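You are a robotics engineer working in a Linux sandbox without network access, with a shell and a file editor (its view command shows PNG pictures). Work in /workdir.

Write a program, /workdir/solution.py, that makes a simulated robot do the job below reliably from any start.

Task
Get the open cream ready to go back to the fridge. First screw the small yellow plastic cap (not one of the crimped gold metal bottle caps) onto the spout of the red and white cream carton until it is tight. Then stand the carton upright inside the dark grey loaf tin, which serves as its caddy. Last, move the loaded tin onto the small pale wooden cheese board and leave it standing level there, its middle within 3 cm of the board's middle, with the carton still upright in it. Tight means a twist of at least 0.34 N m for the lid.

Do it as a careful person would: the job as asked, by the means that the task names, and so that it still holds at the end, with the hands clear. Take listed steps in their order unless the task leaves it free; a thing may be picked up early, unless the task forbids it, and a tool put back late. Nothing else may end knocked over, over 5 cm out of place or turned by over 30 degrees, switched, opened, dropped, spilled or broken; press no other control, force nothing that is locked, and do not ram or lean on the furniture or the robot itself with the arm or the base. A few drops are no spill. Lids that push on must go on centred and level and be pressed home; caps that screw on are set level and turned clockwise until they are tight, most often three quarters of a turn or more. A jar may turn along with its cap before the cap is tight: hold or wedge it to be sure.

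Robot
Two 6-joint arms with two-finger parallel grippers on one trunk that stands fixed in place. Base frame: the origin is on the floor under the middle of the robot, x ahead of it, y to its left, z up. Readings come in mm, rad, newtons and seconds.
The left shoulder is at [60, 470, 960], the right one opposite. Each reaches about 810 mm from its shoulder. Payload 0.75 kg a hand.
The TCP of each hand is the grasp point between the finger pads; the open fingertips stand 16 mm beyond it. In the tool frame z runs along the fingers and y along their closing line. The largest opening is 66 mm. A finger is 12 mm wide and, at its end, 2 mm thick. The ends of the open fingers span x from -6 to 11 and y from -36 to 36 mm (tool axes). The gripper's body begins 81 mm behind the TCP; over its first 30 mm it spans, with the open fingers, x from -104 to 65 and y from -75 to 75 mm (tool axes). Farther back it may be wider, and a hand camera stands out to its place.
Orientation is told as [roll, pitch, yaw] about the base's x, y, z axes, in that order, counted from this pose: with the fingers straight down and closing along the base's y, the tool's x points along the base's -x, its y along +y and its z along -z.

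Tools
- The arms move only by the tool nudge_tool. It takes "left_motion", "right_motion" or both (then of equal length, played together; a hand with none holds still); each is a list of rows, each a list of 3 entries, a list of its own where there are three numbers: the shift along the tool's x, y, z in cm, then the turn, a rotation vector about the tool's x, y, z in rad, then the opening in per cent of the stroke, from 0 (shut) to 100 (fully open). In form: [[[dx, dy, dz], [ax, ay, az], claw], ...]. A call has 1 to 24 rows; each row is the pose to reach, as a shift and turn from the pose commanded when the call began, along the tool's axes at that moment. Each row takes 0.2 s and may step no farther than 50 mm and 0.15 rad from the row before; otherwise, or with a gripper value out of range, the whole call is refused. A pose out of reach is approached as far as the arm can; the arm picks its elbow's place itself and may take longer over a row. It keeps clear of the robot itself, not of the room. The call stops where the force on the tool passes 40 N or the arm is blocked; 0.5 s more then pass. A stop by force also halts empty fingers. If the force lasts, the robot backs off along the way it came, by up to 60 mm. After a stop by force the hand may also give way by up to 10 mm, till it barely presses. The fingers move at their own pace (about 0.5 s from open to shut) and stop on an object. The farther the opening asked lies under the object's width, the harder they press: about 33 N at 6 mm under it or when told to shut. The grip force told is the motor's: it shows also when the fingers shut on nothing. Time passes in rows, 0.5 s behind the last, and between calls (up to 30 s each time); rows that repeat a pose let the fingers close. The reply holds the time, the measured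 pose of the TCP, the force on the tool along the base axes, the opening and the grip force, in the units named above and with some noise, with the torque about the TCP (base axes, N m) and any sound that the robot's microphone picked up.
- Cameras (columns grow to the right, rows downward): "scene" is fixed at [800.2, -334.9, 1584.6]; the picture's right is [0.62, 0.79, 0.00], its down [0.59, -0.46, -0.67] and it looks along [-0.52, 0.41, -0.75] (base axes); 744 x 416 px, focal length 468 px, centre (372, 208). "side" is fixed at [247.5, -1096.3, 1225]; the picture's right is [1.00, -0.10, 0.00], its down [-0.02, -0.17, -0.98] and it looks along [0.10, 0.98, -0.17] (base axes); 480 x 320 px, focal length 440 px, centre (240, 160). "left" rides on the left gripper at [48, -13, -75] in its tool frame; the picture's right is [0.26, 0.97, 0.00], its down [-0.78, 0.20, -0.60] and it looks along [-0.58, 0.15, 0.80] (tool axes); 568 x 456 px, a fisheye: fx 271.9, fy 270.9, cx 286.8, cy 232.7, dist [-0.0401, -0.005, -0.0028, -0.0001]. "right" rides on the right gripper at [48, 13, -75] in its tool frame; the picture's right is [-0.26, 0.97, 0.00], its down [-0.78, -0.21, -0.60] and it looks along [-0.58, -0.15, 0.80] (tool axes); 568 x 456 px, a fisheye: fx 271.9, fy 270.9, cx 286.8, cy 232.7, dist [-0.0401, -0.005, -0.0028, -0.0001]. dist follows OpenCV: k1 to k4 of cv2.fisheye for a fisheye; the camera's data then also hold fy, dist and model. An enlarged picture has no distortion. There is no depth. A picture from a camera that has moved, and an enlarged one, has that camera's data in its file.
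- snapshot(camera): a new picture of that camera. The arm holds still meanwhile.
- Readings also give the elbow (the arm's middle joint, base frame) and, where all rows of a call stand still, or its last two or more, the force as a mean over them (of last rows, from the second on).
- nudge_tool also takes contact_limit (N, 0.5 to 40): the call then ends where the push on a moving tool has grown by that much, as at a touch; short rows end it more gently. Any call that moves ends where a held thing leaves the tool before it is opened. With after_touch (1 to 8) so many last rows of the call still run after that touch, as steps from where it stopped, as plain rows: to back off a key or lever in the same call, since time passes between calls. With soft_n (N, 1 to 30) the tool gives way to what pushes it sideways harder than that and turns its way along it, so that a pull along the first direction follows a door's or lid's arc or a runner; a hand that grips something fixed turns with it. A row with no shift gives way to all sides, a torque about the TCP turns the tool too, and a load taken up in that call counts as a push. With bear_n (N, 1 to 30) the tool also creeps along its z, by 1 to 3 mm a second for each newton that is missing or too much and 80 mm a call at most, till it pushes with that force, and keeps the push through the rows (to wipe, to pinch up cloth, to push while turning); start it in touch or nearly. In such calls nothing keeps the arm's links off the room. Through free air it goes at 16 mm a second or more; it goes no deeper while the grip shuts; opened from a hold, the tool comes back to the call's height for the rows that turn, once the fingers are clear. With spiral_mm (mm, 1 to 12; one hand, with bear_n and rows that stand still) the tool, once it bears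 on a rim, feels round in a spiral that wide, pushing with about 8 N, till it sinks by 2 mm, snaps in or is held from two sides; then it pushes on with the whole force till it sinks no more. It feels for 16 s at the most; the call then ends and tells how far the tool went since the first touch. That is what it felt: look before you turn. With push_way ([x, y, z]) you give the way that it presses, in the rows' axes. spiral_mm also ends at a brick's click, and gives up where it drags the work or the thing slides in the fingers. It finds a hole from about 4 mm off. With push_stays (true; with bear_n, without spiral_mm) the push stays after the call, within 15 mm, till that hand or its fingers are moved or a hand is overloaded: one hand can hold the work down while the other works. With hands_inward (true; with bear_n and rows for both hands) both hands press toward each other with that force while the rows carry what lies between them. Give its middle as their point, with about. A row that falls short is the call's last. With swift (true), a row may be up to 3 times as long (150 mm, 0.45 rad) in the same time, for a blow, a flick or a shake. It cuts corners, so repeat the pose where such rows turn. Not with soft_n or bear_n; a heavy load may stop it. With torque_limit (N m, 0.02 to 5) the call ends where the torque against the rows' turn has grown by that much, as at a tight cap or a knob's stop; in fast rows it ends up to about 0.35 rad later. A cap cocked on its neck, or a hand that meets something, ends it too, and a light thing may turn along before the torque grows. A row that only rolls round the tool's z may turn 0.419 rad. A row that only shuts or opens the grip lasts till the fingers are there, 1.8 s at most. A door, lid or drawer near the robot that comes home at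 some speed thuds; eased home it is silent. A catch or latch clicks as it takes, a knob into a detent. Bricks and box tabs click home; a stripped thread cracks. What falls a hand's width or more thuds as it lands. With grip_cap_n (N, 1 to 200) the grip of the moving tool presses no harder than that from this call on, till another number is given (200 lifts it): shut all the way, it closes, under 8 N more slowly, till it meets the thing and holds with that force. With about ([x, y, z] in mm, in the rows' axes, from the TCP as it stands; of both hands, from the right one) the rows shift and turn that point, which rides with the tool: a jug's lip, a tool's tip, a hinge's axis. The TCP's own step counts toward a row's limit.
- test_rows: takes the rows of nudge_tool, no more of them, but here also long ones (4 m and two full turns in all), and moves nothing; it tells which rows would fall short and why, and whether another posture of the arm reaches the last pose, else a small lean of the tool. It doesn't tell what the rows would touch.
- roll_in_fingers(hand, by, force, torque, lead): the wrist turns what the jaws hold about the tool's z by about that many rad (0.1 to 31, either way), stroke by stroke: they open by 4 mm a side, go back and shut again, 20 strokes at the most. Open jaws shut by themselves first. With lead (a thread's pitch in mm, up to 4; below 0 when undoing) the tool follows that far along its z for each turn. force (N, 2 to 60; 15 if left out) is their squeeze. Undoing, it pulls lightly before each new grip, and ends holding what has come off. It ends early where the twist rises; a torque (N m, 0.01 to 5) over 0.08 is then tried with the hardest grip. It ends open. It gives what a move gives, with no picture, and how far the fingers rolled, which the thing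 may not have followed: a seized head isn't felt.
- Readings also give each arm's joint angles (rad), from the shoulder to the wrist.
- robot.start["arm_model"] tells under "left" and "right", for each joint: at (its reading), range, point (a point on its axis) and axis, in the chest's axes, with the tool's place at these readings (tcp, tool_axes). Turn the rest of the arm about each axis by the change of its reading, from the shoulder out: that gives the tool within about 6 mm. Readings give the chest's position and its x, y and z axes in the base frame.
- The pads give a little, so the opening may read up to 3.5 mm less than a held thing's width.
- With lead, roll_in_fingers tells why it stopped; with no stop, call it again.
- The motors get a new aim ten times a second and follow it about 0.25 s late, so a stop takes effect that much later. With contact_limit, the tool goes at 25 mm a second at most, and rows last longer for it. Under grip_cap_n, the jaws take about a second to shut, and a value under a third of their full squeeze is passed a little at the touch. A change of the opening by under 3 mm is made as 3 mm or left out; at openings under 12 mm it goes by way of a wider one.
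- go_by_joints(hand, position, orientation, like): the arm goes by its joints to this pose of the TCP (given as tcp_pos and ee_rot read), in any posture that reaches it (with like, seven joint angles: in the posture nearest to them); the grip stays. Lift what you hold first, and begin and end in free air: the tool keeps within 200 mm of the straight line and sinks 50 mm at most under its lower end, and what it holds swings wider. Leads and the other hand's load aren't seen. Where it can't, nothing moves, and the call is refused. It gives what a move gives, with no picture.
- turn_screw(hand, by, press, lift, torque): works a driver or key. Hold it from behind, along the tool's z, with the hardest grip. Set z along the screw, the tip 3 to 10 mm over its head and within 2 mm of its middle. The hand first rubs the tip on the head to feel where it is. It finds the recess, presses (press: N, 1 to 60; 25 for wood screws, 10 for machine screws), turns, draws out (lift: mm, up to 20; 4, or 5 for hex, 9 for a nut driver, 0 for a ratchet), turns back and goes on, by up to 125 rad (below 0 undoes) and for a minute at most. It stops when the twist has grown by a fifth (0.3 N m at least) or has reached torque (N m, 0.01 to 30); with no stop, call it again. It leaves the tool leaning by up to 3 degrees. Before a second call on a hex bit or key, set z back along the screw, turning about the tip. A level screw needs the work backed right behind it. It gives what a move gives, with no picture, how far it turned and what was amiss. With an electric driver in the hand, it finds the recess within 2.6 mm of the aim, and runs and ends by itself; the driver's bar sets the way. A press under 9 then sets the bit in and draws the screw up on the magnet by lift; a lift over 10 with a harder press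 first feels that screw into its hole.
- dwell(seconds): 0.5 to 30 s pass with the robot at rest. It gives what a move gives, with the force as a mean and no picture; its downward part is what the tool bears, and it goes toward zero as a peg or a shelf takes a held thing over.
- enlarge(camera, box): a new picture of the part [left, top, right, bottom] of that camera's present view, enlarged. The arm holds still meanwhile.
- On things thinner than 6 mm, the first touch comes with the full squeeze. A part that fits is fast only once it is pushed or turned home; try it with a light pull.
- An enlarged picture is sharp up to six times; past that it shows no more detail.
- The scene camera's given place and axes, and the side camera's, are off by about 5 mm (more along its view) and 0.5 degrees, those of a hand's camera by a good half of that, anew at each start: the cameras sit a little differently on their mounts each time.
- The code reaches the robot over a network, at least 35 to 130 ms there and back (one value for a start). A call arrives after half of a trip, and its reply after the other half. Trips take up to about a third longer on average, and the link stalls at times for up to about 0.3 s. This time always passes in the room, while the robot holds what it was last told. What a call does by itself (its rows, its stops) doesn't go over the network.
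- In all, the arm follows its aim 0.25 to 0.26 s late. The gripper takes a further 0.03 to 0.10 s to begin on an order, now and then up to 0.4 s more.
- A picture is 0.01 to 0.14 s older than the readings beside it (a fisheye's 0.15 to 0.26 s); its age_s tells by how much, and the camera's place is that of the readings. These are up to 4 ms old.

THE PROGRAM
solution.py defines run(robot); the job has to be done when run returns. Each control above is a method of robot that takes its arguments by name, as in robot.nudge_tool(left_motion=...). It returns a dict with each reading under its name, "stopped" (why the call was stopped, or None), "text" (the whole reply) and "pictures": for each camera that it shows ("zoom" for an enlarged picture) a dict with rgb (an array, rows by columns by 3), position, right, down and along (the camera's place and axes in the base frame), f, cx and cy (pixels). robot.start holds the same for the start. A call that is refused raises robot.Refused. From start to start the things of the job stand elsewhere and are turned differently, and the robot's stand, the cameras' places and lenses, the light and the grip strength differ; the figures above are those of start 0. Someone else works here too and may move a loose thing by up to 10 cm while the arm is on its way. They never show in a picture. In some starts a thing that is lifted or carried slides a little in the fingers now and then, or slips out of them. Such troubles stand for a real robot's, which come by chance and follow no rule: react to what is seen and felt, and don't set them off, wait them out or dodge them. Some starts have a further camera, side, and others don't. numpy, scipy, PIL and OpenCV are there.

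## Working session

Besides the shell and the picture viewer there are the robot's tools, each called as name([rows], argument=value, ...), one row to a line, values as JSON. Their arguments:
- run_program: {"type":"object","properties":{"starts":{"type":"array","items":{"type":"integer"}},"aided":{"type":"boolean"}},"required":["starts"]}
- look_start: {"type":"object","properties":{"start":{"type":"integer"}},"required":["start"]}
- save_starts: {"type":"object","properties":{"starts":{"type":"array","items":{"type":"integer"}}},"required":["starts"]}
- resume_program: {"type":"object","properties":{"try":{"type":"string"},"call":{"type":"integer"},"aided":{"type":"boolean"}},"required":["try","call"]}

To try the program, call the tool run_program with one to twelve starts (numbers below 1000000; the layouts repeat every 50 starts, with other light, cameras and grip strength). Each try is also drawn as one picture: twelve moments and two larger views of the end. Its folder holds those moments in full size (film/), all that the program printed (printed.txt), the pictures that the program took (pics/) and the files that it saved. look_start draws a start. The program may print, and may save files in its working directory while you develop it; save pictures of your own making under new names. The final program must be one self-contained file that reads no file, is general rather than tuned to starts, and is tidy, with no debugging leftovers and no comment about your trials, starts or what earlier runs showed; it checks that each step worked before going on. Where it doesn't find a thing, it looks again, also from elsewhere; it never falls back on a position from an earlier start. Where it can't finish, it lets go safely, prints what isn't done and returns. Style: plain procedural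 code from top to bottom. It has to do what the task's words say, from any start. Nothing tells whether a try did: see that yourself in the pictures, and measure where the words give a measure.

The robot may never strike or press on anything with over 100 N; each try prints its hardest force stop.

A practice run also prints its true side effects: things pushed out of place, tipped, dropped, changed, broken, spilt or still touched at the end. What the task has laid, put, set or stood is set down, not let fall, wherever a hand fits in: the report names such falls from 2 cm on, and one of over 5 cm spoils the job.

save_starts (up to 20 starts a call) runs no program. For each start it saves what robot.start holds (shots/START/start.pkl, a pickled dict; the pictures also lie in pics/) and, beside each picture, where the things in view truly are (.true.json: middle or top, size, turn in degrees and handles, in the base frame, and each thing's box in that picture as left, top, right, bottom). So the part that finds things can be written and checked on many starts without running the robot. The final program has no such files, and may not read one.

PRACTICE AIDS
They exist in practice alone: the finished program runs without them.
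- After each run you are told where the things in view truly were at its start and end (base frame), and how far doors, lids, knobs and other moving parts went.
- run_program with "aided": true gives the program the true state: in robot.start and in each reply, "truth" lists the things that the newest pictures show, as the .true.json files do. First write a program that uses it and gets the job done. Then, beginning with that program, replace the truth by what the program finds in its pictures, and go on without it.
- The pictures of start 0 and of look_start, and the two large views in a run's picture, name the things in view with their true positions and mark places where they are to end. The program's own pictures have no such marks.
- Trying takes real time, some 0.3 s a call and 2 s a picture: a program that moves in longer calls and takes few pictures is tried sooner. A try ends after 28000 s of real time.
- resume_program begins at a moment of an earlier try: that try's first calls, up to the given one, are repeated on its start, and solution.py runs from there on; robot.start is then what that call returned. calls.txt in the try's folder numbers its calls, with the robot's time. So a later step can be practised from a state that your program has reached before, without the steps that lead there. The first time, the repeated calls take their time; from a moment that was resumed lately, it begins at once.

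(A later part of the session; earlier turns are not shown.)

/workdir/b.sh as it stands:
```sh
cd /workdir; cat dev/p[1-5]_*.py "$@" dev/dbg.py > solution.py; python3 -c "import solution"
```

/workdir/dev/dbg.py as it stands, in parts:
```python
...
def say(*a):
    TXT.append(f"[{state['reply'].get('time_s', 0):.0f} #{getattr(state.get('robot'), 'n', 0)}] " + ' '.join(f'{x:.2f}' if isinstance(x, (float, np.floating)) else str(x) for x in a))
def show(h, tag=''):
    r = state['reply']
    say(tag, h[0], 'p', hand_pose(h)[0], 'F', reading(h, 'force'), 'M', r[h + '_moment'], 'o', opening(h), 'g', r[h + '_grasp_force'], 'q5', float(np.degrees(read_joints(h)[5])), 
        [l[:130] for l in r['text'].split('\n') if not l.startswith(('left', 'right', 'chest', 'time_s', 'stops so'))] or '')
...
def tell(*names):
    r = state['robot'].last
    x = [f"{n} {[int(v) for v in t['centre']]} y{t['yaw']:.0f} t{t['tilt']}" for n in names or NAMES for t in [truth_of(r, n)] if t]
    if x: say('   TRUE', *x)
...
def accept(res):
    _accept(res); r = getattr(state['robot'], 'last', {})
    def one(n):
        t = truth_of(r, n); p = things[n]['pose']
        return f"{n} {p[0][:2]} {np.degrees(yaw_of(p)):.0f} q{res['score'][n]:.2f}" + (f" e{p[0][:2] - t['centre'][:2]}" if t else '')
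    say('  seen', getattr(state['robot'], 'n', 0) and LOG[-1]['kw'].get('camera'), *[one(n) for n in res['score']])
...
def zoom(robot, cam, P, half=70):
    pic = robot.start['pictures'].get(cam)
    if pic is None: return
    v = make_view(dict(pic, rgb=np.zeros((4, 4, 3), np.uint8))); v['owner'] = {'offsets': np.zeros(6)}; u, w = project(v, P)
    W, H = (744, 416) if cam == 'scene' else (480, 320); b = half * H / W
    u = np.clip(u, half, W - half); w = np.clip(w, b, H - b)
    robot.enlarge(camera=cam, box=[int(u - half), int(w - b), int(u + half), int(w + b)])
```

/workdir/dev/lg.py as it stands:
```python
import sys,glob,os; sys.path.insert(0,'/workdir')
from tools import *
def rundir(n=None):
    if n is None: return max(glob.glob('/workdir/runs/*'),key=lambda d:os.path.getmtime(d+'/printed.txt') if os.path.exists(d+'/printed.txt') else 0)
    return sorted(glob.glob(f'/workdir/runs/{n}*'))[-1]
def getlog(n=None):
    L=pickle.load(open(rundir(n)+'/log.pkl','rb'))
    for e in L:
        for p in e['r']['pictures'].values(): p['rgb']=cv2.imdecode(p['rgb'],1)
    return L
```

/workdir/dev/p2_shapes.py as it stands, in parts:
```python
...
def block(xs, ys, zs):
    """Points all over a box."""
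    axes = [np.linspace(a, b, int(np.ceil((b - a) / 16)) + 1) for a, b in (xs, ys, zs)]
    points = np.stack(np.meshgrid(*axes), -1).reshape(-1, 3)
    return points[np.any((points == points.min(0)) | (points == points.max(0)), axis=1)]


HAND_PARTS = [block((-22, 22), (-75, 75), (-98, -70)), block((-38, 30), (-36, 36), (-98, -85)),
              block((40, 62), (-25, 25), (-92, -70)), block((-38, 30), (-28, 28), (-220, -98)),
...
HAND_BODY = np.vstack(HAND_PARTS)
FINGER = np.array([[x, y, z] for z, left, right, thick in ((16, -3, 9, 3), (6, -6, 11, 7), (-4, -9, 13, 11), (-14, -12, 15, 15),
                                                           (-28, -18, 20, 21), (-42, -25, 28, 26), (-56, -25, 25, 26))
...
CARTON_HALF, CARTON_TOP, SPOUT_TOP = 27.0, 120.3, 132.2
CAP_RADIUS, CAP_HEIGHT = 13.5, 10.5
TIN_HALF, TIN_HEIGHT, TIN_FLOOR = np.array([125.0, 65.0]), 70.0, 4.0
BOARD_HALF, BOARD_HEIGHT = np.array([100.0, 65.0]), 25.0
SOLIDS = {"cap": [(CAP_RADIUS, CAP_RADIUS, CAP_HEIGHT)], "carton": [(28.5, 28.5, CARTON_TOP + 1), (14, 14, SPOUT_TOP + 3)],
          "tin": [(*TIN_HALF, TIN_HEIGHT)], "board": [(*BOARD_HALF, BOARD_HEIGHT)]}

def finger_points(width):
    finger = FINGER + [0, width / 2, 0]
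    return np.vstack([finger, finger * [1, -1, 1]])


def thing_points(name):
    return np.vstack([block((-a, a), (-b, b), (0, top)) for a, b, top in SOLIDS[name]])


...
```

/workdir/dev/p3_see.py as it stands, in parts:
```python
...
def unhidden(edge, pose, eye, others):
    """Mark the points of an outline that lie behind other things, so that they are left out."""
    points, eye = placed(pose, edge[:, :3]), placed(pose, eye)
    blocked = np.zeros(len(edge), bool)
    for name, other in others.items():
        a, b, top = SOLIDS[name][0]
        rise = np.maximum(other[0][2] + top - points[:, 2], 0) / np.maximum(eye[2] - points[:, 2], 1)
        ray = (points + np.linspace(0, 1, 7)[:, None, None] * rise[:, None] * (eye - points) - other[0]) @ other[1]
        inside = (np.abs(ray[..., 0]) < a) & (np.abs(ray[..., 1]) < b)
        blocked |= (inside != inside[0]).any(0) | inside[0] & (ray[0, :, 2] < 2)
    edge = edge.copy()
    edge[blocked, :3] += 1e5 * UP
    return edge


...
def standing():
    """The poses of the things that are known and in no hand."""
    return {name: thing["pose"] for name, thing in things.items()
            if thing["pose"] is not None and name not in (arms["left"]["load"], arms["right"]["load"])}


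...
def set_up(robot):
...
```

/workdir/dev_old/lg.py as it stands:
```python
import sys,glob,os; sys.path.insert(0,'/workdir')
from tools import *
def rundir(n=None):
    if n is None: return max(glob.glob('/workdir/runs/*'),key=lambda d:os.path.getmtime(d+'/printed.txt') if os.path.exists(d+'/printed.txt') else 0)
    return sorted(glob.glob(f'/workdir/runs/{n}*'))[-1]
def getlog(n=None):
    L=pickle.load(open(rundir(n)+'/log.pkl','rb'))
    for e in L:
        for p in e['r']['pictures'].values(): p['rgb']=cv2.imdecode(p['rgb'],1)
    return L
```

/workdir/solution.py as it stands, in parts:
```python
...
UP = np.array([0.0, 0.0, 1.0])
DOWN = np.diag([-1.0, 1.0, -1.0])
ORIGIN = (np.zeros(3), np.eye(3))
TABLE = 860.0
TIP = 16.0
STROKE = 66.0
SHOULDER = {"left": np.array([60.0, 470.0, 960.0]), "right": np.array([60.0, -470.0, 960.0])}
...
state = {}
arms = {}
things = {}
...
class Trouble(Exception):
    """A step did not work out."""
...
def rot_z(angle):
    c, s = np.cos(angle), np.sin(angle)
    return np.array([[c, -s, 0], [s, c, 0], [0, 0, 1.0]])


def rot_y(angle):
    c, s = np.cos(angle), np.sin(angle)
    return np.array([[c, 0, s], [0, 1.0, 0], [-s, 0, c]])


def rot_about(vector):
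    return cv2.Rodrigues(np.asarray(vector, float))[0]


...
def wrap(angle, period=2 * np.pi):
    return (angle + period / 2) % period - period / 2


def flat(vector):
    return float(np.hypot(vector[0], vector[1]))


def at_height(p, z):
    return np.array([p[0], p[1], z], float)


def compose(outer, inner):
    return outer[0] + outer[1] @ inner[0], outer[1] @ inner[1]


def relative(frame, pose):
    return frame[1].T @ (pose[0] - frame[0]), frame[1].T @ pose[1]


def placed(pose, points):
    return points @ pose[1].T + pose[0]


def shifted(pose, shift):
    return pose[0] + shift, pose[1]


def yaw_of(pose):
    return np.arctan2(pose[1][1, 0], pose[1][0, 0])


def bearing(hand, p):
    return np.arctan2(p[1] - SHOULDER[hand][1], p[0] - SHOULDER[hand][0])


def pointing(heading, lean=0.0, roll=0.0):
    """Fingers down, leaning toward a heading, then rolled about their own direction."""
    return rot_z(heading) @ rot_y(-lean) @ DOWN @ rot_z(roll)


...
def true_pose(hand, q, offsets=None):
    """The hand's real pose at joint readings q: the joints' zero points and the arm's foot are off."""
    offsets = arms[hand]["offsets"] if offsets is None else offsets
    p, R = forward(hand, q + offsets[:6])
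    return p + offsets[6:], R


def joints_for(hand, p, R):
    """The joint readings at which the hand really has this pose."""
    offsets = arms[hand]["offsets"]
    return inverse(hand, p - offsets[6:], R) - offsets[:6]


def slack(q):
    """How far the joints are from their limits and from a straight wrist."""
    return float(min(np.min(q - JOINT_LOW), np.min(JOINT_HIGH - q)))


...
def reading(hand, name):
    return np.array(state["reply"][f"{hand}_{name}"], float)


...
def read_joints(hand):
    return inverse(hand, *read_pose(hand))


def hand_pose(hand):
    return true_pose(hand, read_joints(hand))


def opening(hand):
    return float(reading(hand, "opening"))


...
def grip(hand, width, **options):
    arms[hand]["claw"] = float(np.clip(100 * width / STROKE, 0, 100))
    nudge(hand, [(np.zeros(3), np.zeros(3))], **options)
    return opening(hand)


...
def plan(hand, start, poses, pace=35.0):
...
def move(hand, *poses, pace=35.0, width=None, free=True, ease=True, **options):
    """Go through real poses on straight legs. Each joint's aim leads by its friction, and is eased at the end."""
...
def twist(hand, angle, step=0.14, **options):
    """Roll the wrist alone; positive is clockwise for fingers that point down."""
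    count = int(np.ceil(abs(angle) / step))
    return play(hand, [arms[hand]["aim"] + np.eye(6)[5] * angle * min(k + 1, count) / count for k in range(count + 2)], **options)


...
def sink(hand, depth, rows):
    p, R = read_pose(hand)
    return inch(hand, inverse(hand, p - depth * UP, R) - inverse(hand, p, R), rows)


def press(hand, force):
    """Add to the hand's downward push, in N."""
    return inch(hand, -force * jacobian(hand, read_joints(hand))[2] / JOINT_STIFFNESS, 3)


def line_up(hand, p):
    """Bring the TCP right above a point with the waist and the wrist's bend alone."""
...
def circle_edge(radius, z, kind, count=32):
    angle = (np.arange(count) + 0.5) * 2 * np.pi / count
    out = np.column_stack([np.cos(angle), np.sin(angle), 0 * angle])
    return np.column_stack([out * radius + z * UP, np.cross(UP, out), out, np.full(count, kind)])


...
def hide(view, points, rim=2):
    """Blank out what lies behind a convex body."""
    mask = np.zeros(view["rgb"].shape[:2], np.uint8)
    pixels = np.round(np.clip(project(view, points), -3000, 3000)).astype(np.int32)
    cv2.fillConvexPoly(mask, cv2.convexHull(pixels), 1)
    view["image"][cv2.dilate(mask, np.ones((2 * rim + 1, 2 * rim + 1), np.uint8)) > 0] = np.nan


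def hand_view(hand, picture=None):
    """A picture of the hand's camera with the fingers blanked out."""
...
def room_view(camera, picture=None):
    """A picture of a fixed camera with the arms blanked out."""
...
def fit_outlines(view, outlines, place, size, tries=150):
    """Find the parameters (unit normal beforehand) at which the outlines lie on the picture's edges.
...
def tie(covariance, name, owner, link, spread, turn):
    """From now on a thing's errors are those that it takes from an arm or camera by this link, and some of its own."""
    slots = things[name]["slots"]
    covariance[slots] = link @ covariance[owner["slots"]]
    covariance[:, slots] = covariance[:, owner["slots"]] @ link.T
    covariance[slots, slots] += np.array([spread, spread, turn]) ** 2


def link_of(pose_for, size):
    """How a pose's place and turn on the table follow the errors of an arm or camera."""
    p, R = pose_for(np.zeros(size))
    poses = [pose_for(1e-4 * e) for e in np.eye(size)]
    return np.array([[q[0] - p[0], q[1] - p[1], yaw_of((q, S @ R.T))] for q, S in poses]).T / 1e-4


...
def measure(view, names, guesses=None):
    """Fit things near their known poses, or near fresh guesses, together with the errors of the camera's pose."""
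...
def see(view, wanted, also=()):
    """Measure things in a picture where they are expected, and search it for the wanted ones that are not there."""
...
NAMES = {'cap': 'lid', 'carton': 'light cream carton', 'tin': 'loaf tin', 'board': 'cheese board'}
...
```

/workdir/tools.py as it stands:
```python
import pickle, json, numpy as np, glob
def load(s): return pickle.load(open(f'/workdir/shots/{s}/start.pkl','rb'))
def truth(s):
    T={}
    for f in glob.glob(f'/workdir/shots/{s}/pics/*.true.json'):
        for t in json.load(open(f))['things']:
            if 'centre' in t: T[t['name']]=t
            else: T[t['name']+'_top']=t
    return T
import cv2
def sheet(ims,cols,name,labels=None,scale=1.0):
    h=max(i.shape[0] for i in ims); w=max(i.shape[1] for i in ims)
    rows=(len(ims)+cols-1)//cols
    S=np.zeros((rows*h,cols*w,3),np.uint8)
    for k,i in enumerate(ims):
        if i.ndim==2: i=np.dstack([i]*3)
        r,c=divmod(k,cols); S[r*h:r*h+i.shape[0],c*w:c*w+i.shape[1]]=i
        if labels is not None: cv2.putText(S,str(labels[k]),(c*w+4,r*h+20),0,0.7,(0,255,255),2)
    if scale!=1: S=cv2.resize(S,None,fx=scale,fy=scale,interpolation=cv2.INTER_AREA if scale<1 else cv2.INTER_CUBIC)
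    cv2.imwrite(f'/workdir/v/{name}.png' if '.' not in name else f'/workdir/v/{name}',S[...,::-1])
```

```bash
cd /workdir && python3 - <<'EOF'
p='dev/p2_shapes.py'; s=open(p).read()
a=s.index('HAND_PARTS = '); b=s.index('FINGER = ')
s=s[:a]+'''HAND_BOXES = [((-22, 22), (-75, 75), (-98, -70)), ((-38, 30), (-36, 36), (-98, -85)), ((40, 62), (-25, 25), (-92, -70)),
              ((-38, 30), (-28, 28), (-220, -98))]
HAND_PARTS = [block(*box) for box in HAND_BOXES] + [block((-22, 22), (-22, 22), (-13, 13)) @ rot_y(0.44).T + [-90, 0, -118]]
HAND_BODY = np.vstack(HAND_PARTS)
'''+s[b:]
a=s.index('SOLIDS = '); b=s.index('def finger_points')
s=s[:a]+'''SIZE = {"cap": (CAP_RADIUS, CAP_RADIUS, CAP_HEIGHT), "carton": (28.5, 28.5, CARTON_TOP + 1),
        "tin": (*TIN_HALF, TIN_HEIGHT), "board": (*BOARD_HALF, BOARD_HEIGHT)}
BOXES = {name: [((-a, a), (-b, b), (0, top))] for name, (a, b, top) in SIZE.items()}
BOXES["carton"].append(((-14, 14), (-14, 14), (0, SPOUT_TOP + 3)))
BOXES["hand"] = HAND_BOXES + [((-115, -65), (-22, 22), (-140, -97)), ((-25, 28), (-58, 58), (-70, -25)),
                              ((-14, 16), (-46, 46), (-25, TIP))]


'''+s[b:]
s=s.replace("return np.vstack([block((-a, a), (-b, b), (0, top)) for a, b, top in SOLIDS[name]])","return np.vstack([block(*box) for box in BOXES[name]])")
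open(p,'w').write(s)
for p in ('dev/p3_see.py','dev/p4_find.py'):
    s=open(p).read().replace("SOLIDS[name][0]","SIZE[name]"); open(p,'w').write(s)
EOF
cat > dev/p5_plan.py <<'EOF'


# ---------------------------------------------------------------- room for the hands

OTHER = {"left": "right", "right": "left"}


def distance_to(points, name, pose):
    local = (points - pose[0]) @ pose[1]
    nearest = np.inf
    for box in np.array(BOXES[name], float):
        beyond = np.abs(local - box.mean(1)) - (box[:, 1] - box[:, 0]) / 2
        nearest = min(nearest, np.min(np.linalg.norm(np.maximum(beyond, 0), axis=1) + np.minimum(beyond.max(1), 0)))
    return nearest


def obstacles(hand, *left_out):
    """The poses of all that this hand must keep clear of."""
    poses = {name: thing["pose"] for name, thing in things.items() if thing["pose"] and name != arms[hand]["load"]}
    poses["hand"] = hand_pose(OTHER[hand])
    return without(poses, *left_out)


def without(poses, *names):
    return {name: pose for name, pose in poses.items() if name not in names}


def room(points, poses):
    return min([distance_to(points, name, pose) for name, pose in poses.items()] + [200.0])


def grasp_room(tool, width, name, poses):
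    """The least gap around a hand at a grasp; the fingers may touch the thing that they take."""
    body = placed(tool, HAND_BODY)
    return min(room(body, poses), room(placed(tool, finger_points(width)), without(poses, name)), body[:, 2].min() - TABLE)


def ease_of(hand, *tools):
    """How far from its limits the arm is at the worst of these poses."""
    return min(slack(joints_for(hand, *tool)) for tool in tools)


def tool_for(pose, held):
    """The hand's pose that puts a thing, held at this pose in the hand, at a pose in the room."""
    return compose(pose, relative(held, ORIGIN))


def backed_off(tool, distance):
    return shifted(tool, -distance * tool[1][:, 2])


def route(hand, goal, points, poses, margin=12.0):
    """Poses that lead to a goal and keep these points of the hand and its load clear; None if there are none."""
    start = hand_pose(hand)
    least = min(margin, room(placed(start, points), poses) - 2, room(placed(goal, points), poses) - 2)
    floor = min(TABLE + margin, placed(start, points)[:, 2].min() - 2, placed(goal, points)[:, 2].min() - 2)

    def over(pose, z, back):
        inward = rot_z(bearing(hand, pose[0]))[:, 0]
        return at_height(pose[0], max(z, pose[0][2])) - back * inward, pose[1]

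    def upright(pose):
        return pose[0], rot_about(np.cross(pose[1][:, 2], -UP) * 0.8) @ pose[1]

    ways = [[goal]]
    for z in (930, 970, 1010, 1050, 1090):
        for back in (0, 60, 130):
            a, b = over(start, z, back), over(goal, z, back)
            ways += [[b, goal], [a, goal], [a, b, goal]]
            if arms[hand]["load"] is None and z > 1000:
                ways += [[a, upright(a), upright(b), b, goal]]
    for way in ways:
        path = plan(hand, start, way, 25.0)
        if path is not None:
            swept = np.vstack([placed(true_pose(hand, q), points) for q in path])
            if swept[:, 2].min() >= floor and room(swept, poses) >= least:
                return way
    return None


def go(hand, *poses, **options):
    stopped = move(hand, *poses, **options)
    if stopped:
        raise Trouble(f"the {hand} hand was stopped: {stopped}")


def travel(hand, goal, width=None, pace=35.0, riders=()):
    """Go to a pose around all known things, with whatever the hand holds."""
    load = arms[hand]["load"]
    points = [HAND_BODY, finger_points(max(opening(hand), width or 0))]
    if load:
        points.append(placed(arms[hand]["held"], thing_points(load)))
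    way = route(hand, goal, np.vstack(points), obstacles(hand, *riders))
    if way is None:
        raise Trouble(f"the {hand} hand has no free way to {np.round(goal[0])}")
    go(hand, *way, width=width, pace=pace)


# ---------------------------------------------------------------- grasps

CAP_WIDTH, TIN_WIDTH = 42.0, 34.0


def cap_grasp(pose, heading, lean=0.0):
    R = pointing(heading, lean)
    return pose[0] + (1.0 + 4 * np.cos(lean) + 7 * np.sin(lean)) * UP - R @ [1.5, 0, 12], R


def carton_grasp(pose, heading, lean, roll):
    R = pointing(heading, lean, roll)
    return pose[0] + 90 * UP - R @ [2, 0, 6], R


def hold_grasp(pose, heading):
    """From the side, camera on top, shallow enough to leave the spout to the other hand."""
    return pose[0] + 90 * UP - 18 * rot_z(heading)[:, 0], pointing(heading, 1.2, np.pi)


def tin_grasp(pose, side, along, lean, roll):
    """Astride a long wall, sloping with it and leaning along it."""
    R = pose[1] @ rot_about([-0.29 * side, 0, 0]) @ pointing(0.0, lean, roll)
    return placed(pose, np.array([along, side * 50.5, TIN_HEIGHT - 33])) - R @ [3, 0, TIP], R


def best_of(options):
    """Of pairs (merit, choice), the one with the greatest merit. A merit of 1 means ample margins, 0 none."""
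    return max(options, key=lambda option: option[0], default=(-1.0, None))


def best_cap_grasp(pose, poses, lean=0.0):
    options = []
    for turn in np.radians(np.arange(-165, 166, 15) if lean == 0 else np.arange(-90, 91, 15)):
        tool = cap_grasp(pose, bearing("left", pose[0]) + turn, lean)
        merit = min(ease_of("left", tool, backed_off(tool, 50)) / 0.15, 1.5)
        if merit > 0:
            merit = min(merit, grasp_room(tool, CAP_WIDTH, "cap", poses) / 14)
        options.append((merit - 0.05 * abs(turn), tool))
    return best_of(options)


def hold_merit(pose, heading, poses):
    """How well the right hand can hold a carton that stands here while the left hand works above its spout."""
    tool = hold_grasp(pose, heading)
    merit = min(ease_of("right", tool, backed_off(tool, 90), shifted(tool, 90 * UP)) / 0.17,
                ease_of("left", (pose[0] + (SPOUT_TOP + 55) * UP, pointing(bearing("left", pose[0])))) / 0.17, 1.5)
    if merit > 0:
        merit = min(merit, *(grasp_room(backed_off(tool, back), STROKE, "carton", poses) / 16 for back in (0, 45, 90)))
    return merit


def hold_heading(pose):
    return 0.5 + wrap(yaw_of(pose) - 0.5, np.pi / 2)


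def cap_merit(pose, heading, poses):
    """How well the cap can be picked up while the carton is held here."""
    return best_cap_grasp(poses["cap"], {**poses, "carton": pose, "hand": hold_grasp(pose, heading)})[0]


def work_spots(poses):
    """Places and turns at which the carton could be held, the best first."""
    front = min(poses["tin"][0][0] - 10, things["carton"]["pose"][0][0])
    corners, spots = thing_points("carton")[::3], []
    for x in front + np.arange(0, 100, 14):
        for y in np.arange(20, 230, 14):
            for heading in np.radians([15, 25, 35, 42, 48]):
                pose = (np.array([x, y, TABLE]), rot_z(heading))
                merit = room(placed(pose, corners), poses) / 22
                if merit > 0.4:
                    spots.append((min(merit, hold_merit(pose, heading, poses)), pose))
    return sorted((spot for spot in spots if spot[0] > 0.4), key=lambda spot: -spot[0])


def best_work_spot(poses):
    best = (-1.0, None)
    for merit, pose in work_spots(poses):
        if merit <= best[0] or best[0] > 1.0:
            break
        if flat(pose[0] - poses["cap"][0]) > 70:
            best = best_of([best, (min(merit, cap_merit(pose, yaw_of(pose), poses)), pose)])
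    return best


def best_carton_move(pose, target, poses):
    """A grasp from above with which the left hand can take the carton to a target, and the target turned to suit."""
    options = []
    for quarter in range(4):
        for lean in (0.0, 0.25, 0.5, 0.7):
            for roll in (0.0, np.pi):
                tool = carton_grasp(pose, yaw_of(pose) + quarter * np.pi / 2, lean, roll)
                merit = min(ease_of("left", tool, backed_off(tool, 70), shifted(tool, 45 * UP)) / 0.2,
                            grasp_room(tool, STROKE, "carton", poses) / 14, 1.3)
                for turn in np.arange(4) * np.pi / 2 if merit > 0 else ():
                    goal = (target[0], target[1] @ rot_z(turn))
                    end = compose(goal, relative(pose, tool))
                    swing = abs(joints_for("left", *end)[5] - joints_for("left", *tool)[5])
                    options.append((min(merit, ease_of("left", end, backed_off(end, 70)) / 0.2,
                                        grasp_room(end, STROKE, "carton", without(poses, "carton")) / 14)
                                    - 0.2 * lean - 0.05 * swing - 0.02 * roll, (tool, goal)))
    return best_of(options)
EOF
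sh b.sh; cat > dev/t10.py <<'EOF'
import sys; sys.path.insert(0,'dev')
from ov import *
from solution import *
for s in range(20):
    class R: start=load(s)
    set_up(R); T=truth(s); t0=time.time()
    if s==17: T['lid']={'centre':[420,198,865],'yaw':90}
    for n in NAMES: things[n]['pose']=(np.array([*T[NAMES[n]]['centre'][:2],860.]),rot_z(np.radians(T[NAMES[n]]['yaw'])))
    poses=without(standing(),'carton'); c=things['carton']['pose']; h=hold_heading(c)
    line=f"{s} carton {c[0][:2]} {np.degrees(h):.0f} tin {poses['tin'][0][:2]} cap {poses['cap'][0][:2]} now {hold_merit(c,h,poses):.1f} {cap_merit(c,h,poses):.1f}"
    m,spot=best_work_spot(poses)
    if spot:
        m2,(tool,goal)=best_carton_move(c,spot,standing())
        line+=f" | spot {m:.2f} {spot[0][:2]} {np.degrees(yaw_of(spot)):.0f} move {m2:.2f} lean {np.degrees(np.arccos(-tool[1][2,2])):.0f}"
    print(line,'%.1fs'%(time.time()-t0))
EOF
python3 dev/t10.py
```

```text
0 carton [491. 131.] 67 tin [359. -64.] cap [420. 219.] now -1.3 0.8 | spot 0.99 [349. 146.] 15 move 1.21 lean 14 0.7s
1 carton [492.  52.] 68 tin [ 350. -200.] cap [389. 120.] now -1.3 1.3 | spot 0.93 [340.  34.] 25 move 1.16 lean 29 1.8s
2 carton [411. 125.] 40 tin [ 373. -174.] cap [420. 207.] now 1.5 -0.1 | spot 1.50 [363.  62.] 15 move 1.29 lean 0 0.4s
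3 carton [502. 252.] 45 tin [374. -36.] cap [420. 267.] now -1.3 -1.4 | spot 0.78 [364. 174.] 25 move 1.30 lean 0 0.7s
4 carton [538. 126.] 1 tin [355. -58.] cap [420. 146.] now -1.3 -1.6 | spot -0.08 [345. 202.] 42 move 1.16 lean 29 1.3s
5 carton [354. 127.] -6 tin [ 403. -257.] cap [449. 170.] now -1.3 1.1 | spot 1.50 [354.  62.] 15 move 1.28 lean 0 0.5s
6 carton [421. 172.] -13 tin [432. -30.] cap [470. 234.] now -1.3 -0.5 | spot 0.60 [421. 146.] 25 move 1.26 lean 0 0.6s
7 carton [335. 162.] 15 tin [ 364. -156.] cap [420. 152.] now -0.3 -0.1 | spot 1.47 [335.  62.] 15 move 1.29 lean 0 0.5s
8 carton [520.  33.] -3 tin [398. -92.] cap [447. 120.] now -1.3 -1.1 | spot 0.00 [388. 216.] 42 move 1.12 lean 40 1.1s
9 carton [532. 307.] 34 tin [376. 116.] cap [420. 298.] now -1.3 -1.3 0.1s
10 carton [362. 175.] 5 tin [369.   3.] cap [420. 190.] now -1.3 -0.9 0.1s
11 carton [336.  63.] 33 tin [ 356. -189.] cap [420. 182.] now 1.5 1.5 | spot 1.50 [336.  48.] 15 move 1.29 lean 0 0.5s
12 carton [393.  64.] 37 tin [ 347. -123.] cap [420. 250.] now -0.5 1.5 | spot 1.50 [337. 104.] 15 move 1.27 lean 0 0.5s
13 carton [438.  99.] 24 tin [ 349. -192.] cap [393. 170.] now -0.1 -0.5 | spot 1.49 [339.  48.] 15 move 1.25 lean 14 0.4s
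14 carton [335.  43.] -10 tin [ 355. -142.] cap [420. 194.] now 1.5 1.5 | spot 1.47 [335.  90.] 15 move 1.28 lean 0 0.5s
15 carton [392. 126.] 17 tin [360. -82.] cap [420. 221.] now 0.9 0.3 | spot 1.19 [350. 132.] 15 move 1.30 lean 0 0.8s
16 carton [517. 284.] -4 tin [377. -51.] cap [420. 293.] now -1.3 -1.4 | spot 1.46 [367. 188.] 35 move 1.27 lean 0 0.3s
17 carton [496. 109.] 47 tin [ 354. -233.] cap [420. 198.] now -1.3 0.9 | spot 1.50 [344.  48.] 15 move 1.23 lean 14 0.4s
18 carton [503. 216.] 56 tin [ 359. -208.] cap [420. 169.] now -1.3 -1.5 | spot 1.50 [349.  48.] 15 move 1.29 lean 0 0.4s
19 carton [544.  23.] 19 tin [ 396. -180.] cap [436. 120.] now -1.3 -0.0 | spot -0.22 [386.  62.] 15 move 1.15 lean 40 1.1s
```

```bash
cd /workdir && python3 - <<'EOF'
p='dev/p5_plan.py'; s=open(p).read()
a=s.index("    ways = [[goal]]"); b=s.index("    for way in ways:")
s=s[:a]+'''    ways = [[goal]]
    middle, across = (start[0] + goal[0]) / 2, np.cross(UP, goal[0] - start[0]) / (flat(goal[0] - start[0]) + 1e-9)
    for aside in (40, -40, 80, -80):
        if (middle + aside * across)[0] > min(start[0][0], goal[0][0]):
            ways += [[(middle + aside * across, R), goal] for R in (start[1], goal[1])]
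    for z in np.minimum(max(start[0][2], goal[0][2]) + np.array([0, 18, 40, 70, 100, 140, 190]), 1110):
        for back in (0,) if arms[hand]["load"] else (0, 60, 130):
            a, b = over(start, z, back), over(goal, z, back)
            ways += [[b, goal], [a, goal], [a, b, goal]]
            if arms[hand]["load"] is None and z > 1000:
                ways += [[a, upright(a), upright(b), b, goal]]
'''+s[b:]
s+='''

def best_cap_move(poses, spot):
    """A grasp with which the left hand can move the cap, and a place for it that is well away from the carton's spot."""
    pose = things["cap"]["pose"]
    merit, tool = best_of((merit - 0.5 * lean, tool) for lean in (0.0, 0.3, 0.55)
                          for merit, tool in [best_cap_grasp(pose, poses, lean)])
    options = []
    for x in max(spot[0][0], 370) + np.array([0, 35, 70]):
        for y in spot[0][1] + np.array([130, 160, 190, 220]):
            p = np.array([x, y, TABLE])
            goal = (p, rot_z(bearing("left", p) - bearing("left", pose[0])) @ pose[1])
            end = compose(goal, relative(pose, tool))
            options.append((min(merit, ease_of("left", end) / 0.15, grasp_room(end, CAP_WIDTH, "cap", without(poses, "cap")) / 20,
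                                cap_merit(spot, yaw_of(spot), {**poses, "cap": goal})) - 0.0005 * flat(p - pose[0]), (tool, goal)))
    return best_of(options)


def best_tin_move(pose, target, poses):
    """A hand and its grasp on a long wall, as near the load's middle as there is room, to take the tin to a target."""
    carton = relative(pose, poses["carton"])[0]
    loaded = np.all(np.abs(carton[:2]) < TIN_HALF)
    balance, options = 0.25 * carton[0] * loaded, []
    for hand in ("right", "left"):
        side = 1.0 if pose[1][:, 1] @ (SHOULDER[hand] - pose[0] - [400, 0, 0]) > 0 else -1.0
        for along in np.arange(-60, 61, 10):
            for lean in (0.0, 0.2, -0.2, 0.4, -0.4, 0.6, -0.6):
                for roll in (0.0, np.pi):
                    tool = tin_grasp(pose, side, along, lean, roll)
                    goal = (target[0], rot_z(wrap(yaw_of(target) - yaw_of(pose), np.pi)) @ pose[1])
                    end = compose(goal, relative(pose, tool))
                    merit = min(ease_of(hand, tool, backed_off(tool, 80), shifted(end, 20 * UP), backed_off(end, 60)) / 0.2, 1.2)
                    if merit > 0 and abs(joints_for(hand, *end)[5] - joints_for(hand, *tool)[5]) < 3:
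                        merit = min(merit, *(grasp_room(backed_off(tool, back), TIN_WIDTH, "tin", poses) / 12 for back in (0, 30, 60)))
                        options.append((merit - 0.012 * abs(along - balance) - 0.3 * abs(lean), (hand, tool, goal)))
    return best_of(options)
'''
open(p,'w').write(s)
EOF
cat > dev/p6_handle.py <<'EOF'


# ---------------------------------------------------------------- finding, taking and setting down

MIRROR = {"left": 1.0, "right": -1.0}
SQUEEZE = {"cap": 200, "carton": 15, "tin": 200}
HELD_OPENING = {"cap": (21.0, 30.0), "carton": (48.0, 61.0), "tin": (1.5, 14.0)}


def look(hand, *wanted):
    """Take a picture with a hand's camera; tell whether it shows all the wanted things."""
    view = hand_view(hand)
    load = arms[hand]["load"]
    if load:
        hide(view, placed(compose(hand_pose(hand), arms[hand]["held"]), thing_points(load)))
    return len(see(view, wanted, [name for name in things if name not in wanted])) == len(wanted)


def park(hand):
    goal = (np.array([290.0, 340 * MIRROR[hand], 1090.0]), pointing(-0.5 * MIRROR[hand], 0.1))
    if np.linalg.norm(hand_pose(hand)[0] - goal[0]) > 30:
        travel(hand, goal, width=STROKE, pace=45)


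def look_over(hand, place, *wanted):
    """Look at the table from above, from one of several places."""
    x, y, heading, lean = ((380, 130, -1.2, 0.0), (330, 130, -0.6, 0.1), (420, 280, -0.3, 0.2), (430, 40, -1.0, 0.5))[place]
    travel(hand, (np.array([x, y * MIRROR[hand], 1080.0]), pointing(heading * MIRROR[hand], lean)), width=STROKE, pace=45)
    return look(hand, *wanted)


def find(name):
    """Look for a thing with the fixed cameras, then with each free hand from several places."""
    for camera in cameras:
        if see(room_view(camera), [name]):
            return
    for hand in ("right", "left") if name in ("tin", "board") else ("left", "right"):
        for place in range(4) if arms[hand]["load"] is None else ():
            found = look_over(hand, place, name)
            if found or place == 3:
                park(hand)
            if found:
                return
    raise Trouble(f"the {name} was not found")


def survey():
    """Find all four things, and learn from them how far each hand is from where it is read."""
    for camera in cameras:
        unknown = [name for name in ("tin", "board", "carton", "cap") if things[name]["pose"] is None]
        see(room_view(camera), unknown if camera == "scene" else [], list(standing()))
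    for hand in ("right", "left"):
        park(OTHER[hand])
        for place in range(4):
            look_over(hand, place, *[name for name in things if things[name]["pose"] is None])
            if np.trace(state["covariance"][np.ix_(arms[hand]["slots"][3:6], arms[hand]["slots"][3:6])]) < np.radians(2.4) ** 2:
                break
    for name in things:
        if things[name]["pose"] is None:
            find(name)


def take(hand, name, tool, width, stages):
    """Come up to a grasp in stages, measuring the thing anew at each, and grip it."""
    planned = things[name]["pose"]
    grasp = relative(planned, tool)
    for distance in stages:
        stage = backed_off(compose(things[name]["pose"], grasp), distance)
        if distance == stages[0]:
            travel(hand, stage, width=width)
        else:
            go(hand, stage, pace=15)
        if not look(hand, name):
            things[name]["lost"] = True
            raise Trouble(f"the {name} is not where it was")
        turn = 0.0 if name == "cap" else wrap(yaw_of(things[name]["pose"]) - yaw_of(planned), np.pi / (2 if name == "carton" else 1))
        things[name]["pose"] = (things[name]["pose"][0], rot_z(turn) @ planned[1])
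        if flat(things[name]["pose"][0] - planned[0]) > 16 or abs(turn) > 0.15:
            raise Trouble(f"the {name} has been moved")
    tool = compose(things[name]["pose"], grasp)
    go(hand, backed_off(tool, 0.85 * stages[-1]), tool, pace=8)
    show(hand, f'at grasp {tool[0]}'); tell(name)
    arms[hand]["held"] = relative(hand_pose(hand), things[name]["pose"])
    if not HELD_OPENING[name][0] < grip(hand, 0, grip_cap_n=SQUEEZE[name]) < HELD_OPENING[name][1]:
        things[name]["lost"] = True
        raise Trouble(f"the {hand} hand did not get hold of the {name}")
    arms[hand]["load"] = name
    show(hand, 'gripped'); tell(name)


def let_go(hand, width, distance):
    """Open the fingers, note where the thing stands and draw back."""
    name = arms[hand]["load"]
    pose = compose(hand_pose(hand), arms[hand]["held"])
    things[name]["pose"] = (at_height(pose[0], things[name]["level"]), rot_z(yaw_of(pose)))
    link = link_of(lambda change: compose(true_pose(hand, read_joints(hand), arms[hand]["offsets"] + change), arms[hand]["held"]), 9)
    tie(state["covariance"], name, arms[hand], link, 4.0, 0.05)
    grip(hand, width)
    arms[hand]["load"] = None
    show(hand, 'let go'); tell(name)
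    go(hand, backed_off(hand_pose(hand), distance), pace=15)


def carry(hand, goal, riders=()):
    """Lift what the hand holds a little, take it over a goal and lower it till it stands."""
    tool = tool_for(goal, arms[hand]["held"])
    go(hand, shifted(hand_pose(hand), 14 * UP), pace=8)
    show(hand, 'lifted'); tell()
    travel(hand, shifted(tool, 14 * UP), pace=20, riders=riders)
    show(hand, 'over'); tell()
    go(hand, shifted(tool, -3 * UP), pace=5, free=False)
    things[arms[hand]["load"]]["level"] = goal[0][2]
    show(hand, f'down {tool[0]}'); tell()


def move_carton(target):
    merit, choice = best_carton_move(things["carton"]["pose"], target, obstacles("left"))
    if merit < 0:
        raise Trouble("the carton cannot be taken from above")
    take("left", "carton", choice[0], STROKE, (80, 50))
    carry("left", choice[1])
    let_go("left", STROKE, 70)


def move_cap(tool, goal):
    take("left", "cap", tool, CAP_WIDTH, (50, 16))
    carry("left", goal)
    let_go("left", CAP_WIDTH, 45)


def shift_tin(target):
    merit, choice = best_tin_move(things["tin"]["pose"], target, standing())
    if merit < 0:
        raise Trouble("the tin cannot be taken")
    hand, tool, goal = choice
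    park(OTHER[hand])
    take(hand, "tin", tool, TIN_WIDTH, (90, 50))
    carry(hand, goal)
    let_go(hand, TIN_WIDTH, 70)
    look(hand, "tin")
    park(hand)


def make_room():
    """Arrange things so that one hand can hold the carton while the other picks up the cap and screws it on."""
    for _ in range(6):
        carton, poses = things["carton"]["pose"], without(standing(), "carton")
        heading = hold_heading(carton)
        as_it_is = min(hold_merit(carton, heading, poses), cap_merit(carton, heading, poses))
        if as_it_is > 0.5:
            return
        merit, spot = best_work_spot(poses)
        spots = work_spots(without(poses, "cap"))
        say('as it is', as_it_is, 'spot', merit, spot and spot[0], len(spots))
        if merit > 0.75:
            move_carton(spot)
        elif not spots or spots[0][0] < 0.9:
            tin = poses["tin"]
            shift_tin((np.array([tin[0][0], min(tin[0][1] - 40, -130), TABLE]), rot_z(np.pi / 2)))
        else:
            merit, choice = best_cap_move(standing(), spots[0][1])
            if merit > 0.3:
                move_cap(*choice)
            else:
                move_carton(max(spots, key=lambda spot: flat(spot[1][0] - poses["cap"][0]))[1])
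    raise Trouble("there is no place to work on the carton")
EOF
cat > dev/xc.py <<'EOF'
def held_cap(view, spread=(2, .5, 2.5)):
    arm = arms['left']; guess = arm['held'][0] * [1, 0, 1]
    x, _, [s] = fit_outlines(view, [cap_outline], lambda x: [relative(arm['mount'], (guess + x * spread, DOWN))], 3)
    say('held cap', guess + x * spread, s); arm['held'] = (guess + x * spread, DOWN)
    return guess + x * spread
def spout(view):
    hide(view, placed(compose(hand_pose('left'), arms['left']['held']), np.vstack([circle_edge(14.5, z, 0)[:, :3] for z in (-0.5, 11)])))
    res = measure(view, ['carton']); accept(res)
EOF
cat > dev/x8.py <<'EOF'
def run(robot):
    set_up(robot); h = 'left'; r = 'right'
    survey(); make_room()
    C = things['carton']['pose']
    take(r, 'carton', hold_grasp(C, hold_heading(C)), STROKE, (90, 42))
    hand_view(r)
    m, tool = best_cap_grasp(things['cap']['pose'], obstacles(h)); say('cap merit', m)
    take(h, 'cap', tool, CAP_WIDTH, (50, 16))
    C = things['carton']['pose'][0]; R = pointing(bearing(h, C), 0, -2.85 + arms[h]['offsets'][5])
    travel(h, (C + (SPOUT_TOP + 45) * UP - 22 * R[:, 0], R)); show(h)
    v = hand_view(h); g = held_cap(v); spout(v); tell()
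    C = things['carton']['pose'][0]
    P = C + SPOUT_TOP * UP - R @ g
    move(h, (P + 20 * UP, R), (P + 4 * UP, R), pace=8, ease=False)
    line_up(h, C - hand_pose(h)[1] @ g); show(h, 'hover ' + str(P)); hand_view(h); hand_view(r); tell('cap', 'carton')
    sink(h, hand_pose(h)[0][2] - P[2] + 8, 5); show(h, f'sunk {P[2] - hand_pose(h)[0][2]:.1f}'); hand_view(h); hand_view(r); tell('cap', 'carton')
    zoom(robot, 'side', C + 120 * UP, 90)
    press(h, 3); show(h, 'pressed')
    for k in range(5):
        st = twist(h, 0.8); show(h, 'turn'); show(r); hand_view(r); tell('cap', 'carton')
        if reading(h, 'moment')[2] > 0.14: break
    for k in range(14):
        if read_joints(h)[5] > 2.85: break
        st = twist(h, 0.14); show(h, 'turn'); show(r); tell('cap', 'carton')
        if reading(h, 'moment')[2] > 0.55: break
    hand_view(r); zoom(robot, 'side', C + 120 * UP, 90)
EOF
echo 'cd /workdir; cat dev/p[1-6]_*.py "$@" dev/dbg.py > solution.py; python3 -c "import solution"' > b.sh; sh b.sh dev/xc.py dev/x8.py
```

```text
(no output)
```

run_program(starts=[12], aided=true)

```text
start 12: the program ran to its end; ended at 89 s after 63 calls; force stops 0; side effects: cream carton is still touched; cream carton/cap is still touched; picture: runs/018_start12/film.png
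truly, at the start (base frame, mm): light cream carton middle [393.0, 64.0, 926.0], turned -143.0 degrees; loaf tin top [347.0, -123.0, 864.0], turned 90.0 degrees; loaf tin middle [347.0, -123.0, 895.0], turned 90.0 degrees; cheese board middle [525.0, -10.0, 872.0], turned 90.0 degrees; lid middle [420.0, 250.0, 865.0], turned 90.0 degrees; butter dish middle [650.0, 110.0, 872.0], turned 90.0 degrees
truly, at the end (base frame, mm): light cream carton middle [337.0, 109.0, 927.0], turned -165.0 degrees; loaf tin top [347.0, -123.0, 864.0], turned 90.0 degrees; loaf tin middle [347.0, -123.0, 895.0], turned 90.0 degrees; cheese board middle [525.0, -10.0, 872.0], turned 90.0 degrees; lid middle [337.0, 109.0, 991.0], turned -25.0 degrees; butter dish middle [650.0, 110.0, 872.0], turned 90.0 degrees; endive leaf middle [670.0, -28.0, 865.0], turned 148.0 degrees; endive leaf middle [665.0, -150.0, 865.0], turned -166.0 degrees; endive leaf middle [700.0, -95.0, 865.0], turned 170.0 degrees
```

```bash
cd /workdir && cut -c1-230 runs/018_start12/trace.txt | sed 's/ tin \[[0-9]*, .*//' ; cat > dev/pics.py <<'EOF'
import sys; sys.path.insert(0,'/workdir/dev')
from lg import *
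L=getlog(sys.argv[1]); ims=[];lab=[]; a,b=int(sys.argv[2]),int(sys.argv[3]); cams=sys.argv[4].split(',') if len(sys.argv)>4 else None
for e in L:
    if e['name'] in('snapshot','enlarge') and a<=e['n']<=b:
        for c,p in e['r']['pictures'].items():
            if not cams or c in cams: ims.append(cv2.resize(p['rgb'],(568,456))); lab.append(f"{e['n']} {c}")
cols=min(len(ims),3 if len(ims)<=6 else 4 if len(ims)<=12 else 5)
sheet(ims,cols,'a.jpg',lab,min(1,1500/568/cols)); print(lab)
EOF
python3 dev/pics.py 018 22 70
```

```text
[0 #1]   seen scene tin [ 356.8 -126.8] 90 q0.55 e[ 9.8 -3.8]
[0 #1]   seen scene board [532.5 -11.2] 90 q0.62 e[ 7.5 -1.2]
[0 #1]   seen scene carton [398.6  61.6] 37 q0.51 e[ 5.6 -2.4]
[0 #1]   seen scene cap [424.7 248.4] 0 q0.89 e[ 4.7 -1.6]
[0 #2]   seen side cap [420.9 250. ] -0 q0.77 e[ 0.9 -0. ] carton [393.9  62.6] 37 q0.56 e[ 0.9 -1.4] tin [ 346.9 -122.8] 90 q0.72 e[-0.1  0.2] board [525.9  -8.2] 90 q0.75 e[0.9 1.8]
[7 #5]   seen right carton [393.1  62.3] 36 q0.43 e[ 0.1 -1.7] tin [ 347.6 -126.4] 90 q0.70 e[ 0.6 -3.4] board [524.4 -12.8] 90 q0.63 e[-0.6 -2.8]
[13 #8]   seen left cap [419.  247.8] -0 q0.56 e[-1.  -2.2] carton [393.2  62.7] 37 q0.53 e[ 0.2 -1.3] tin [ 345.7 -124.8] 90 q0.58 e[-1.3 -1.8] board [523.2 -11.2] 90 q0.59 e[-1.8 -1.2]
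[13 #8] as it is -0.51 spot 1.50 [335.7 104.  860. ] 278
[16 #10]   seen left carton [393.1  62.3] 36 q0.56 e[ 0.1 -1.7] cap [418.5 249.6] -0 q0.77 e[-1.5 -0.4] tin [ 345.9 -125.1] 90 q0.48 e[-1.1 -2.1] board [523.1 -10.9] 90 q0.79 e[-1.9 -0.9]
[18 #12]   seen left carton [393.2  62. ] 35 q0.49 e[ 0.2 -2. ] cap [418.5 250.1] -0 q0.84 e[-1.5  0.1] board [523.2 -10.8] 90 q0.85 e[-1.8 -0.8]
[21 #13] at grasp [394.4  60.4 956. ] l p [393.4  63.1 949.4] F [ 5.4 -6.   1.4] M [0.16, 0.27, 0.0] o 66.10 g 0.00 q5 7.24 
[21 #13]    TRUE carton [393, 64, 926] y-143 t0
[22 #14] gripped l p [392.2  63.4 950.1] F [-9.5 11.3 -2.1] M [-0.17, -0.14, 0.0] o 53.60 g 15.70 q5 7.22 
[22 #14]    TRUE carton [393, 65, 927] y-144 t0
[24 #15] lifted l p [391.2  65.2 960.3] F [-9.  11.3 -9.2] M [-0.35, -0.17, -0.03] o 53.60 g 14.70 q5 7.23 
[24 #15]    TRUE cap [420, 250, 865] y90 t0 carton [392, 67, 937] y-144 t1
[26 #16] over l p [335.2 103.2 960.6] F [ 1.3 -2.8 -5. ] M [-0.04, -0.11, 0.0] o 53.60 g 15.10 q5 24.92 
[26 #16]    TRUE cap [420, 250, 865] y90 t0 carton [336, 105, 938] y-164 t0
[28 #17] down [336.3 104.9 949.4] l p [336.6 105.1 949.4] F [  8.8 -10.    4.1] M [0.26, 0.17, 0.0] o 53.60 g 15.00 q5 25.00 
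[28 #17]    TRUE cap [420, 250, 865] y90 t0 carton [338, 107, 927] y-164 t0
[29 #18] let go l p [336.1 104.8 949.4] F [ 3.8 -3.8 -0.2] M [0.17, 0.07, -0.03] o 65.70 g 0.10 q5 25.04 
[29 #18]    TRUE carton [338, 107, 926] y-164 t0
[38 #22]   seen right carton [339.2 106.3] 17 q0.46 e[ 1.2 -0.7] cap [419.9 251.9] -0 q0.65 e[-0.1  1.9] tin [ 346.7 -125.2] 90 q0.53 e[-0.3 -2.2]
[41 #24]   seen right carton [339.4 106.4] 17 q0.49 e[ 1.4 -0.6] cap [420.1 251.6] -0 q0.61 e[0.1 1.6] board [523.2  -9.9] 91 q0.50 e[-1.8  0.1]
[44 #25] at grasp [322.2 101.2 950. ] r p [321.  103.8 948.2] F [ 0.6 12.1  0.2] M [-0.07, -0.11, -0.39] o 66.10 g 0.00 q5 -76.82 
[44 #25]    TRUE carton [338, 107, 926] y-164 t0
[46 #26] gripped r p [321.4 103.4 948.1] F [-0.6 -5.6  0.3] M [0.07, -0.06, 0.19] o 53.60 g 15.40 q5 -76.55 
[46 #26]    TRUE carton [337, 109, 927] y-164 t1
[46 #27] cap merit 1.50
[50 #29]   seen left cap [419.7 250.5] -0 q0.72 e[-0.3  0.5]
[52 #31]   seen left cap [419.6 250.4] -0 q0.67 e[-0.4  0.4]
[54 #32] at grasp [420.9 249.6 877. ] l p [421.  249.5 878.4] F [ 6.4 -3.4  0.7] M [0.22, 0.17, -0.04] o 41.80 g 0.10 q5 2.68 
[54 #32]    TRUE cap [420, 250, 865] y90 t0
[55 #33] gripped l p [421.  249.6 878.3] F [ 4.9 -1.9  0.4] M [0.03, 0.18, 0.0] o 26.20 g 33.20 q5 2.45 
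[55 #33]    TRUE cap [420, 250, 866] y90 t0
[63 #35]  l p [ 329.7  126.4 1037.4] F [ 5.7 -5.5  4.7] M [0.29, 0.34, 0.03] o 26.20 g 32.90 q5 -162.80 
[63 #36] held cap [ 2.5  0.3 16.9] 0.68
[63 #36]   seen left carton [339.6 106.6] 17 q0.19 e[ 2.6 -2.4]
[63 #36]    TRUE cap [330, 124, 1024] y-125 t1 carton [337, 109, 927] y-164 t1
[65 #37]    line [-0.2  1. ] 1014.00
[66 #38]    line [ 0.6 -0.1] 1011.50
[67 #39]    line [ 0.3 -0.8] 1010.90
[68 #40] hover [ 338.9  109.  1009.1] l p [ 338.7  109.3 1010.2] F [-0.6  2.6  1.7] M [0.29, 0.31, -0.01] o 26.20 g 32.50 q5 -163.35 
[68 #42]    TRUE cap [337, 109, 998] y-125 t1 carton [337, 109, 927] y-164 t1
[70 #43] sunk 2.5 l p [ 339.4  107.7 1006.6] F [ 8.  -8.6 18.3] M [0.55, 0.52, 0.02] o 26.20 g 32.90 q5 -163.03 
[70 #45]    TRUE cap [338, 108, 994] y-125 t1 carton [338, 108, 927] y-165 t1
[72 #47] pressed l p [ 339.4  107.6 1006.6] F [ 3.4 -4.5 15.4] M [-0.06, 0.42, -0.02] o 26.20 g 33.20 q5 -163.18 
[74 #48] turn l p [ 339.6  108.1 1006.1] F [-0.8  0.  12.2] M [0.02, 0.4, 0.03] o 26.20 g 33.40 q5 -117.54 
[74 #48]  r p [322.3 102.7 946.9] F [0.2 1.1 0. ] M [-0.02, 0.13, -0.13] o 53.60 g 14.80 q5 -77.08 
[74 #49]    TRUE cap [337, 108, 994] y-171 t1 carton [337, 109, 927] y-165 t1
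[77 #50] turn l p [ 339.3  107.8 1005.4] F [ 2.5 -2.7 11.6] M [0.21, 0.41, 0.1] o 26.20 g 32.90 q5 -71.92 
[77 #50]  r p [321.3 103.2 947. ] F [0.6 0.9 0.1] M [-0.19, 0.1, -0.18] o 53.60 g 15.20 q5 -77.30 
[77 #51]    TRUE cap [336, 109, 993] y143 t1 carton [337, 109, 927] y-164 t1
[79 #52] turn l p [ 338.9  107.2 1005.2] F [ 1.8 -3.6 10.6] M [0.21, 0.23, 0.09] o 26.20 g 33.10 q5 -25.87 
[79 #52]  r p [321.  103.5 947. ] F [ 1.3  1.8 -0.2] M [-0.23, -0.01, -0.32] o 53.60 g 15.40 q5 -77.57 
[79 #53]    TRUE cap [335, 109, 993] y97 t1 carton [337, 109, 927] y-164 t1
[82 #54] turn l p [ 338.4  106.2 1004.3] F [-3.9  2.9  5.9] M [0.04, 0.03, 0.08] o 26.20 g 32.90 q5 19.91 
[82 #54]  r p [321.2 103.6 947. ] F [ 0.8  1.1 -0.1] M [-0.27, 0.03, -0.3] o 53.60 g 14.80 q5 -77.60 
[82 #55]    TRUE cap [336, 110, 992] y51 t1 carton [337, 109, 927] y-164 t1
[84 #56] turn l p [ 337.6  106.1 1003.9] F [-0.3 -3.3  8.9] M [0.04, 0.04, 0.05] o 26.20 g 33.00 q5 65.96 
[84 #56]  r p [321.6 103.4 946.9] F [ 1.8  2.3 -0.7] M [-0.22, 0.03, -0.24] o 53.60 g 15.50 q5 -77.36 
[84 #57]    TRUE cap [336, 109, 992] y5 t1 carton [337, 109, 927] y-164 t0
[85 #58] turn l p [ 337.5  106.2 1003.8] F [-3.3  1.1  6.1] M [-0.15, -0.01, 0.07] o 26.20 g 33.10 q5 73.86 
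[85 #58]  r p [321.7 103.4 946.8] F [1.3 1.9 0.3] M [-0.14, 0.02, -0.13] o 53.60 g 15.20 q5 -77.37 
[85 #58]    TRUE cap [337, 109, 992] y-3 t1 carton [337, 109, 927] y-164 t0
[86 #59] turn l p [ 337.5  106.3 1003.7] F [-7.   6.1  2.4] M [-0.28, -0.16, 0.2] o 26.20 g 33.20 q5 81.42 
[86 #59]  r p [321.8 103.4 946.8] F [ 1.8  1.4 -0.3] M [-0.11, 0.03, -0.14] o 53.60 g 14.80 q5 -77.25 
[86 #59]    TRUE cap [337, 109, 991] y-10 t0 carton [337, 109, 927] y-164 t0
[88 #60] turn l p [ 337.6  106.3 1003.6] F [ 1.8 -5.6 11.7] M [0.39, 0.53, 0.36] o 26.20 g 33.10 q5 88.53 
[88 #60]  r p [322.1 103.4 946.9] F [ 1.4  0.9 -0.5] M [-0.15, 0.01, -0.29] o 53.60 g 15.50 q5 -77.25 
[88 #60]    TRUE cap [337, 109, 991] y-17 t0 carton [337, 109, 927] y-164 t0
[89 #61] turn l p [ 337.8  106.5 1003.4] F [-6.4  5.2  2.5] M [-0.21, -0.17, 0.59] o 26.20 g 33.40 q5 96.11 
[89 #61]  r p [322.1 103.3 946.9] F [1.4 1.  0.1] M [-0.12, -0.01, -0.19] o 53.60 g 15.00 q5 -76.96 
[89 #61]    TRUE cap [337, 109, 991] y-25 t0 carton [337, 109, 927] y-165 t0
['22 right', '24 right', '27 right', '29 left', '31 left', '36 left', '41 left', '42 right', '44 left', '45 right', '46 zoom', '49 right', '51 right', '53 right', '55 right', '57 right', '62 right', '63 zoom']
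```

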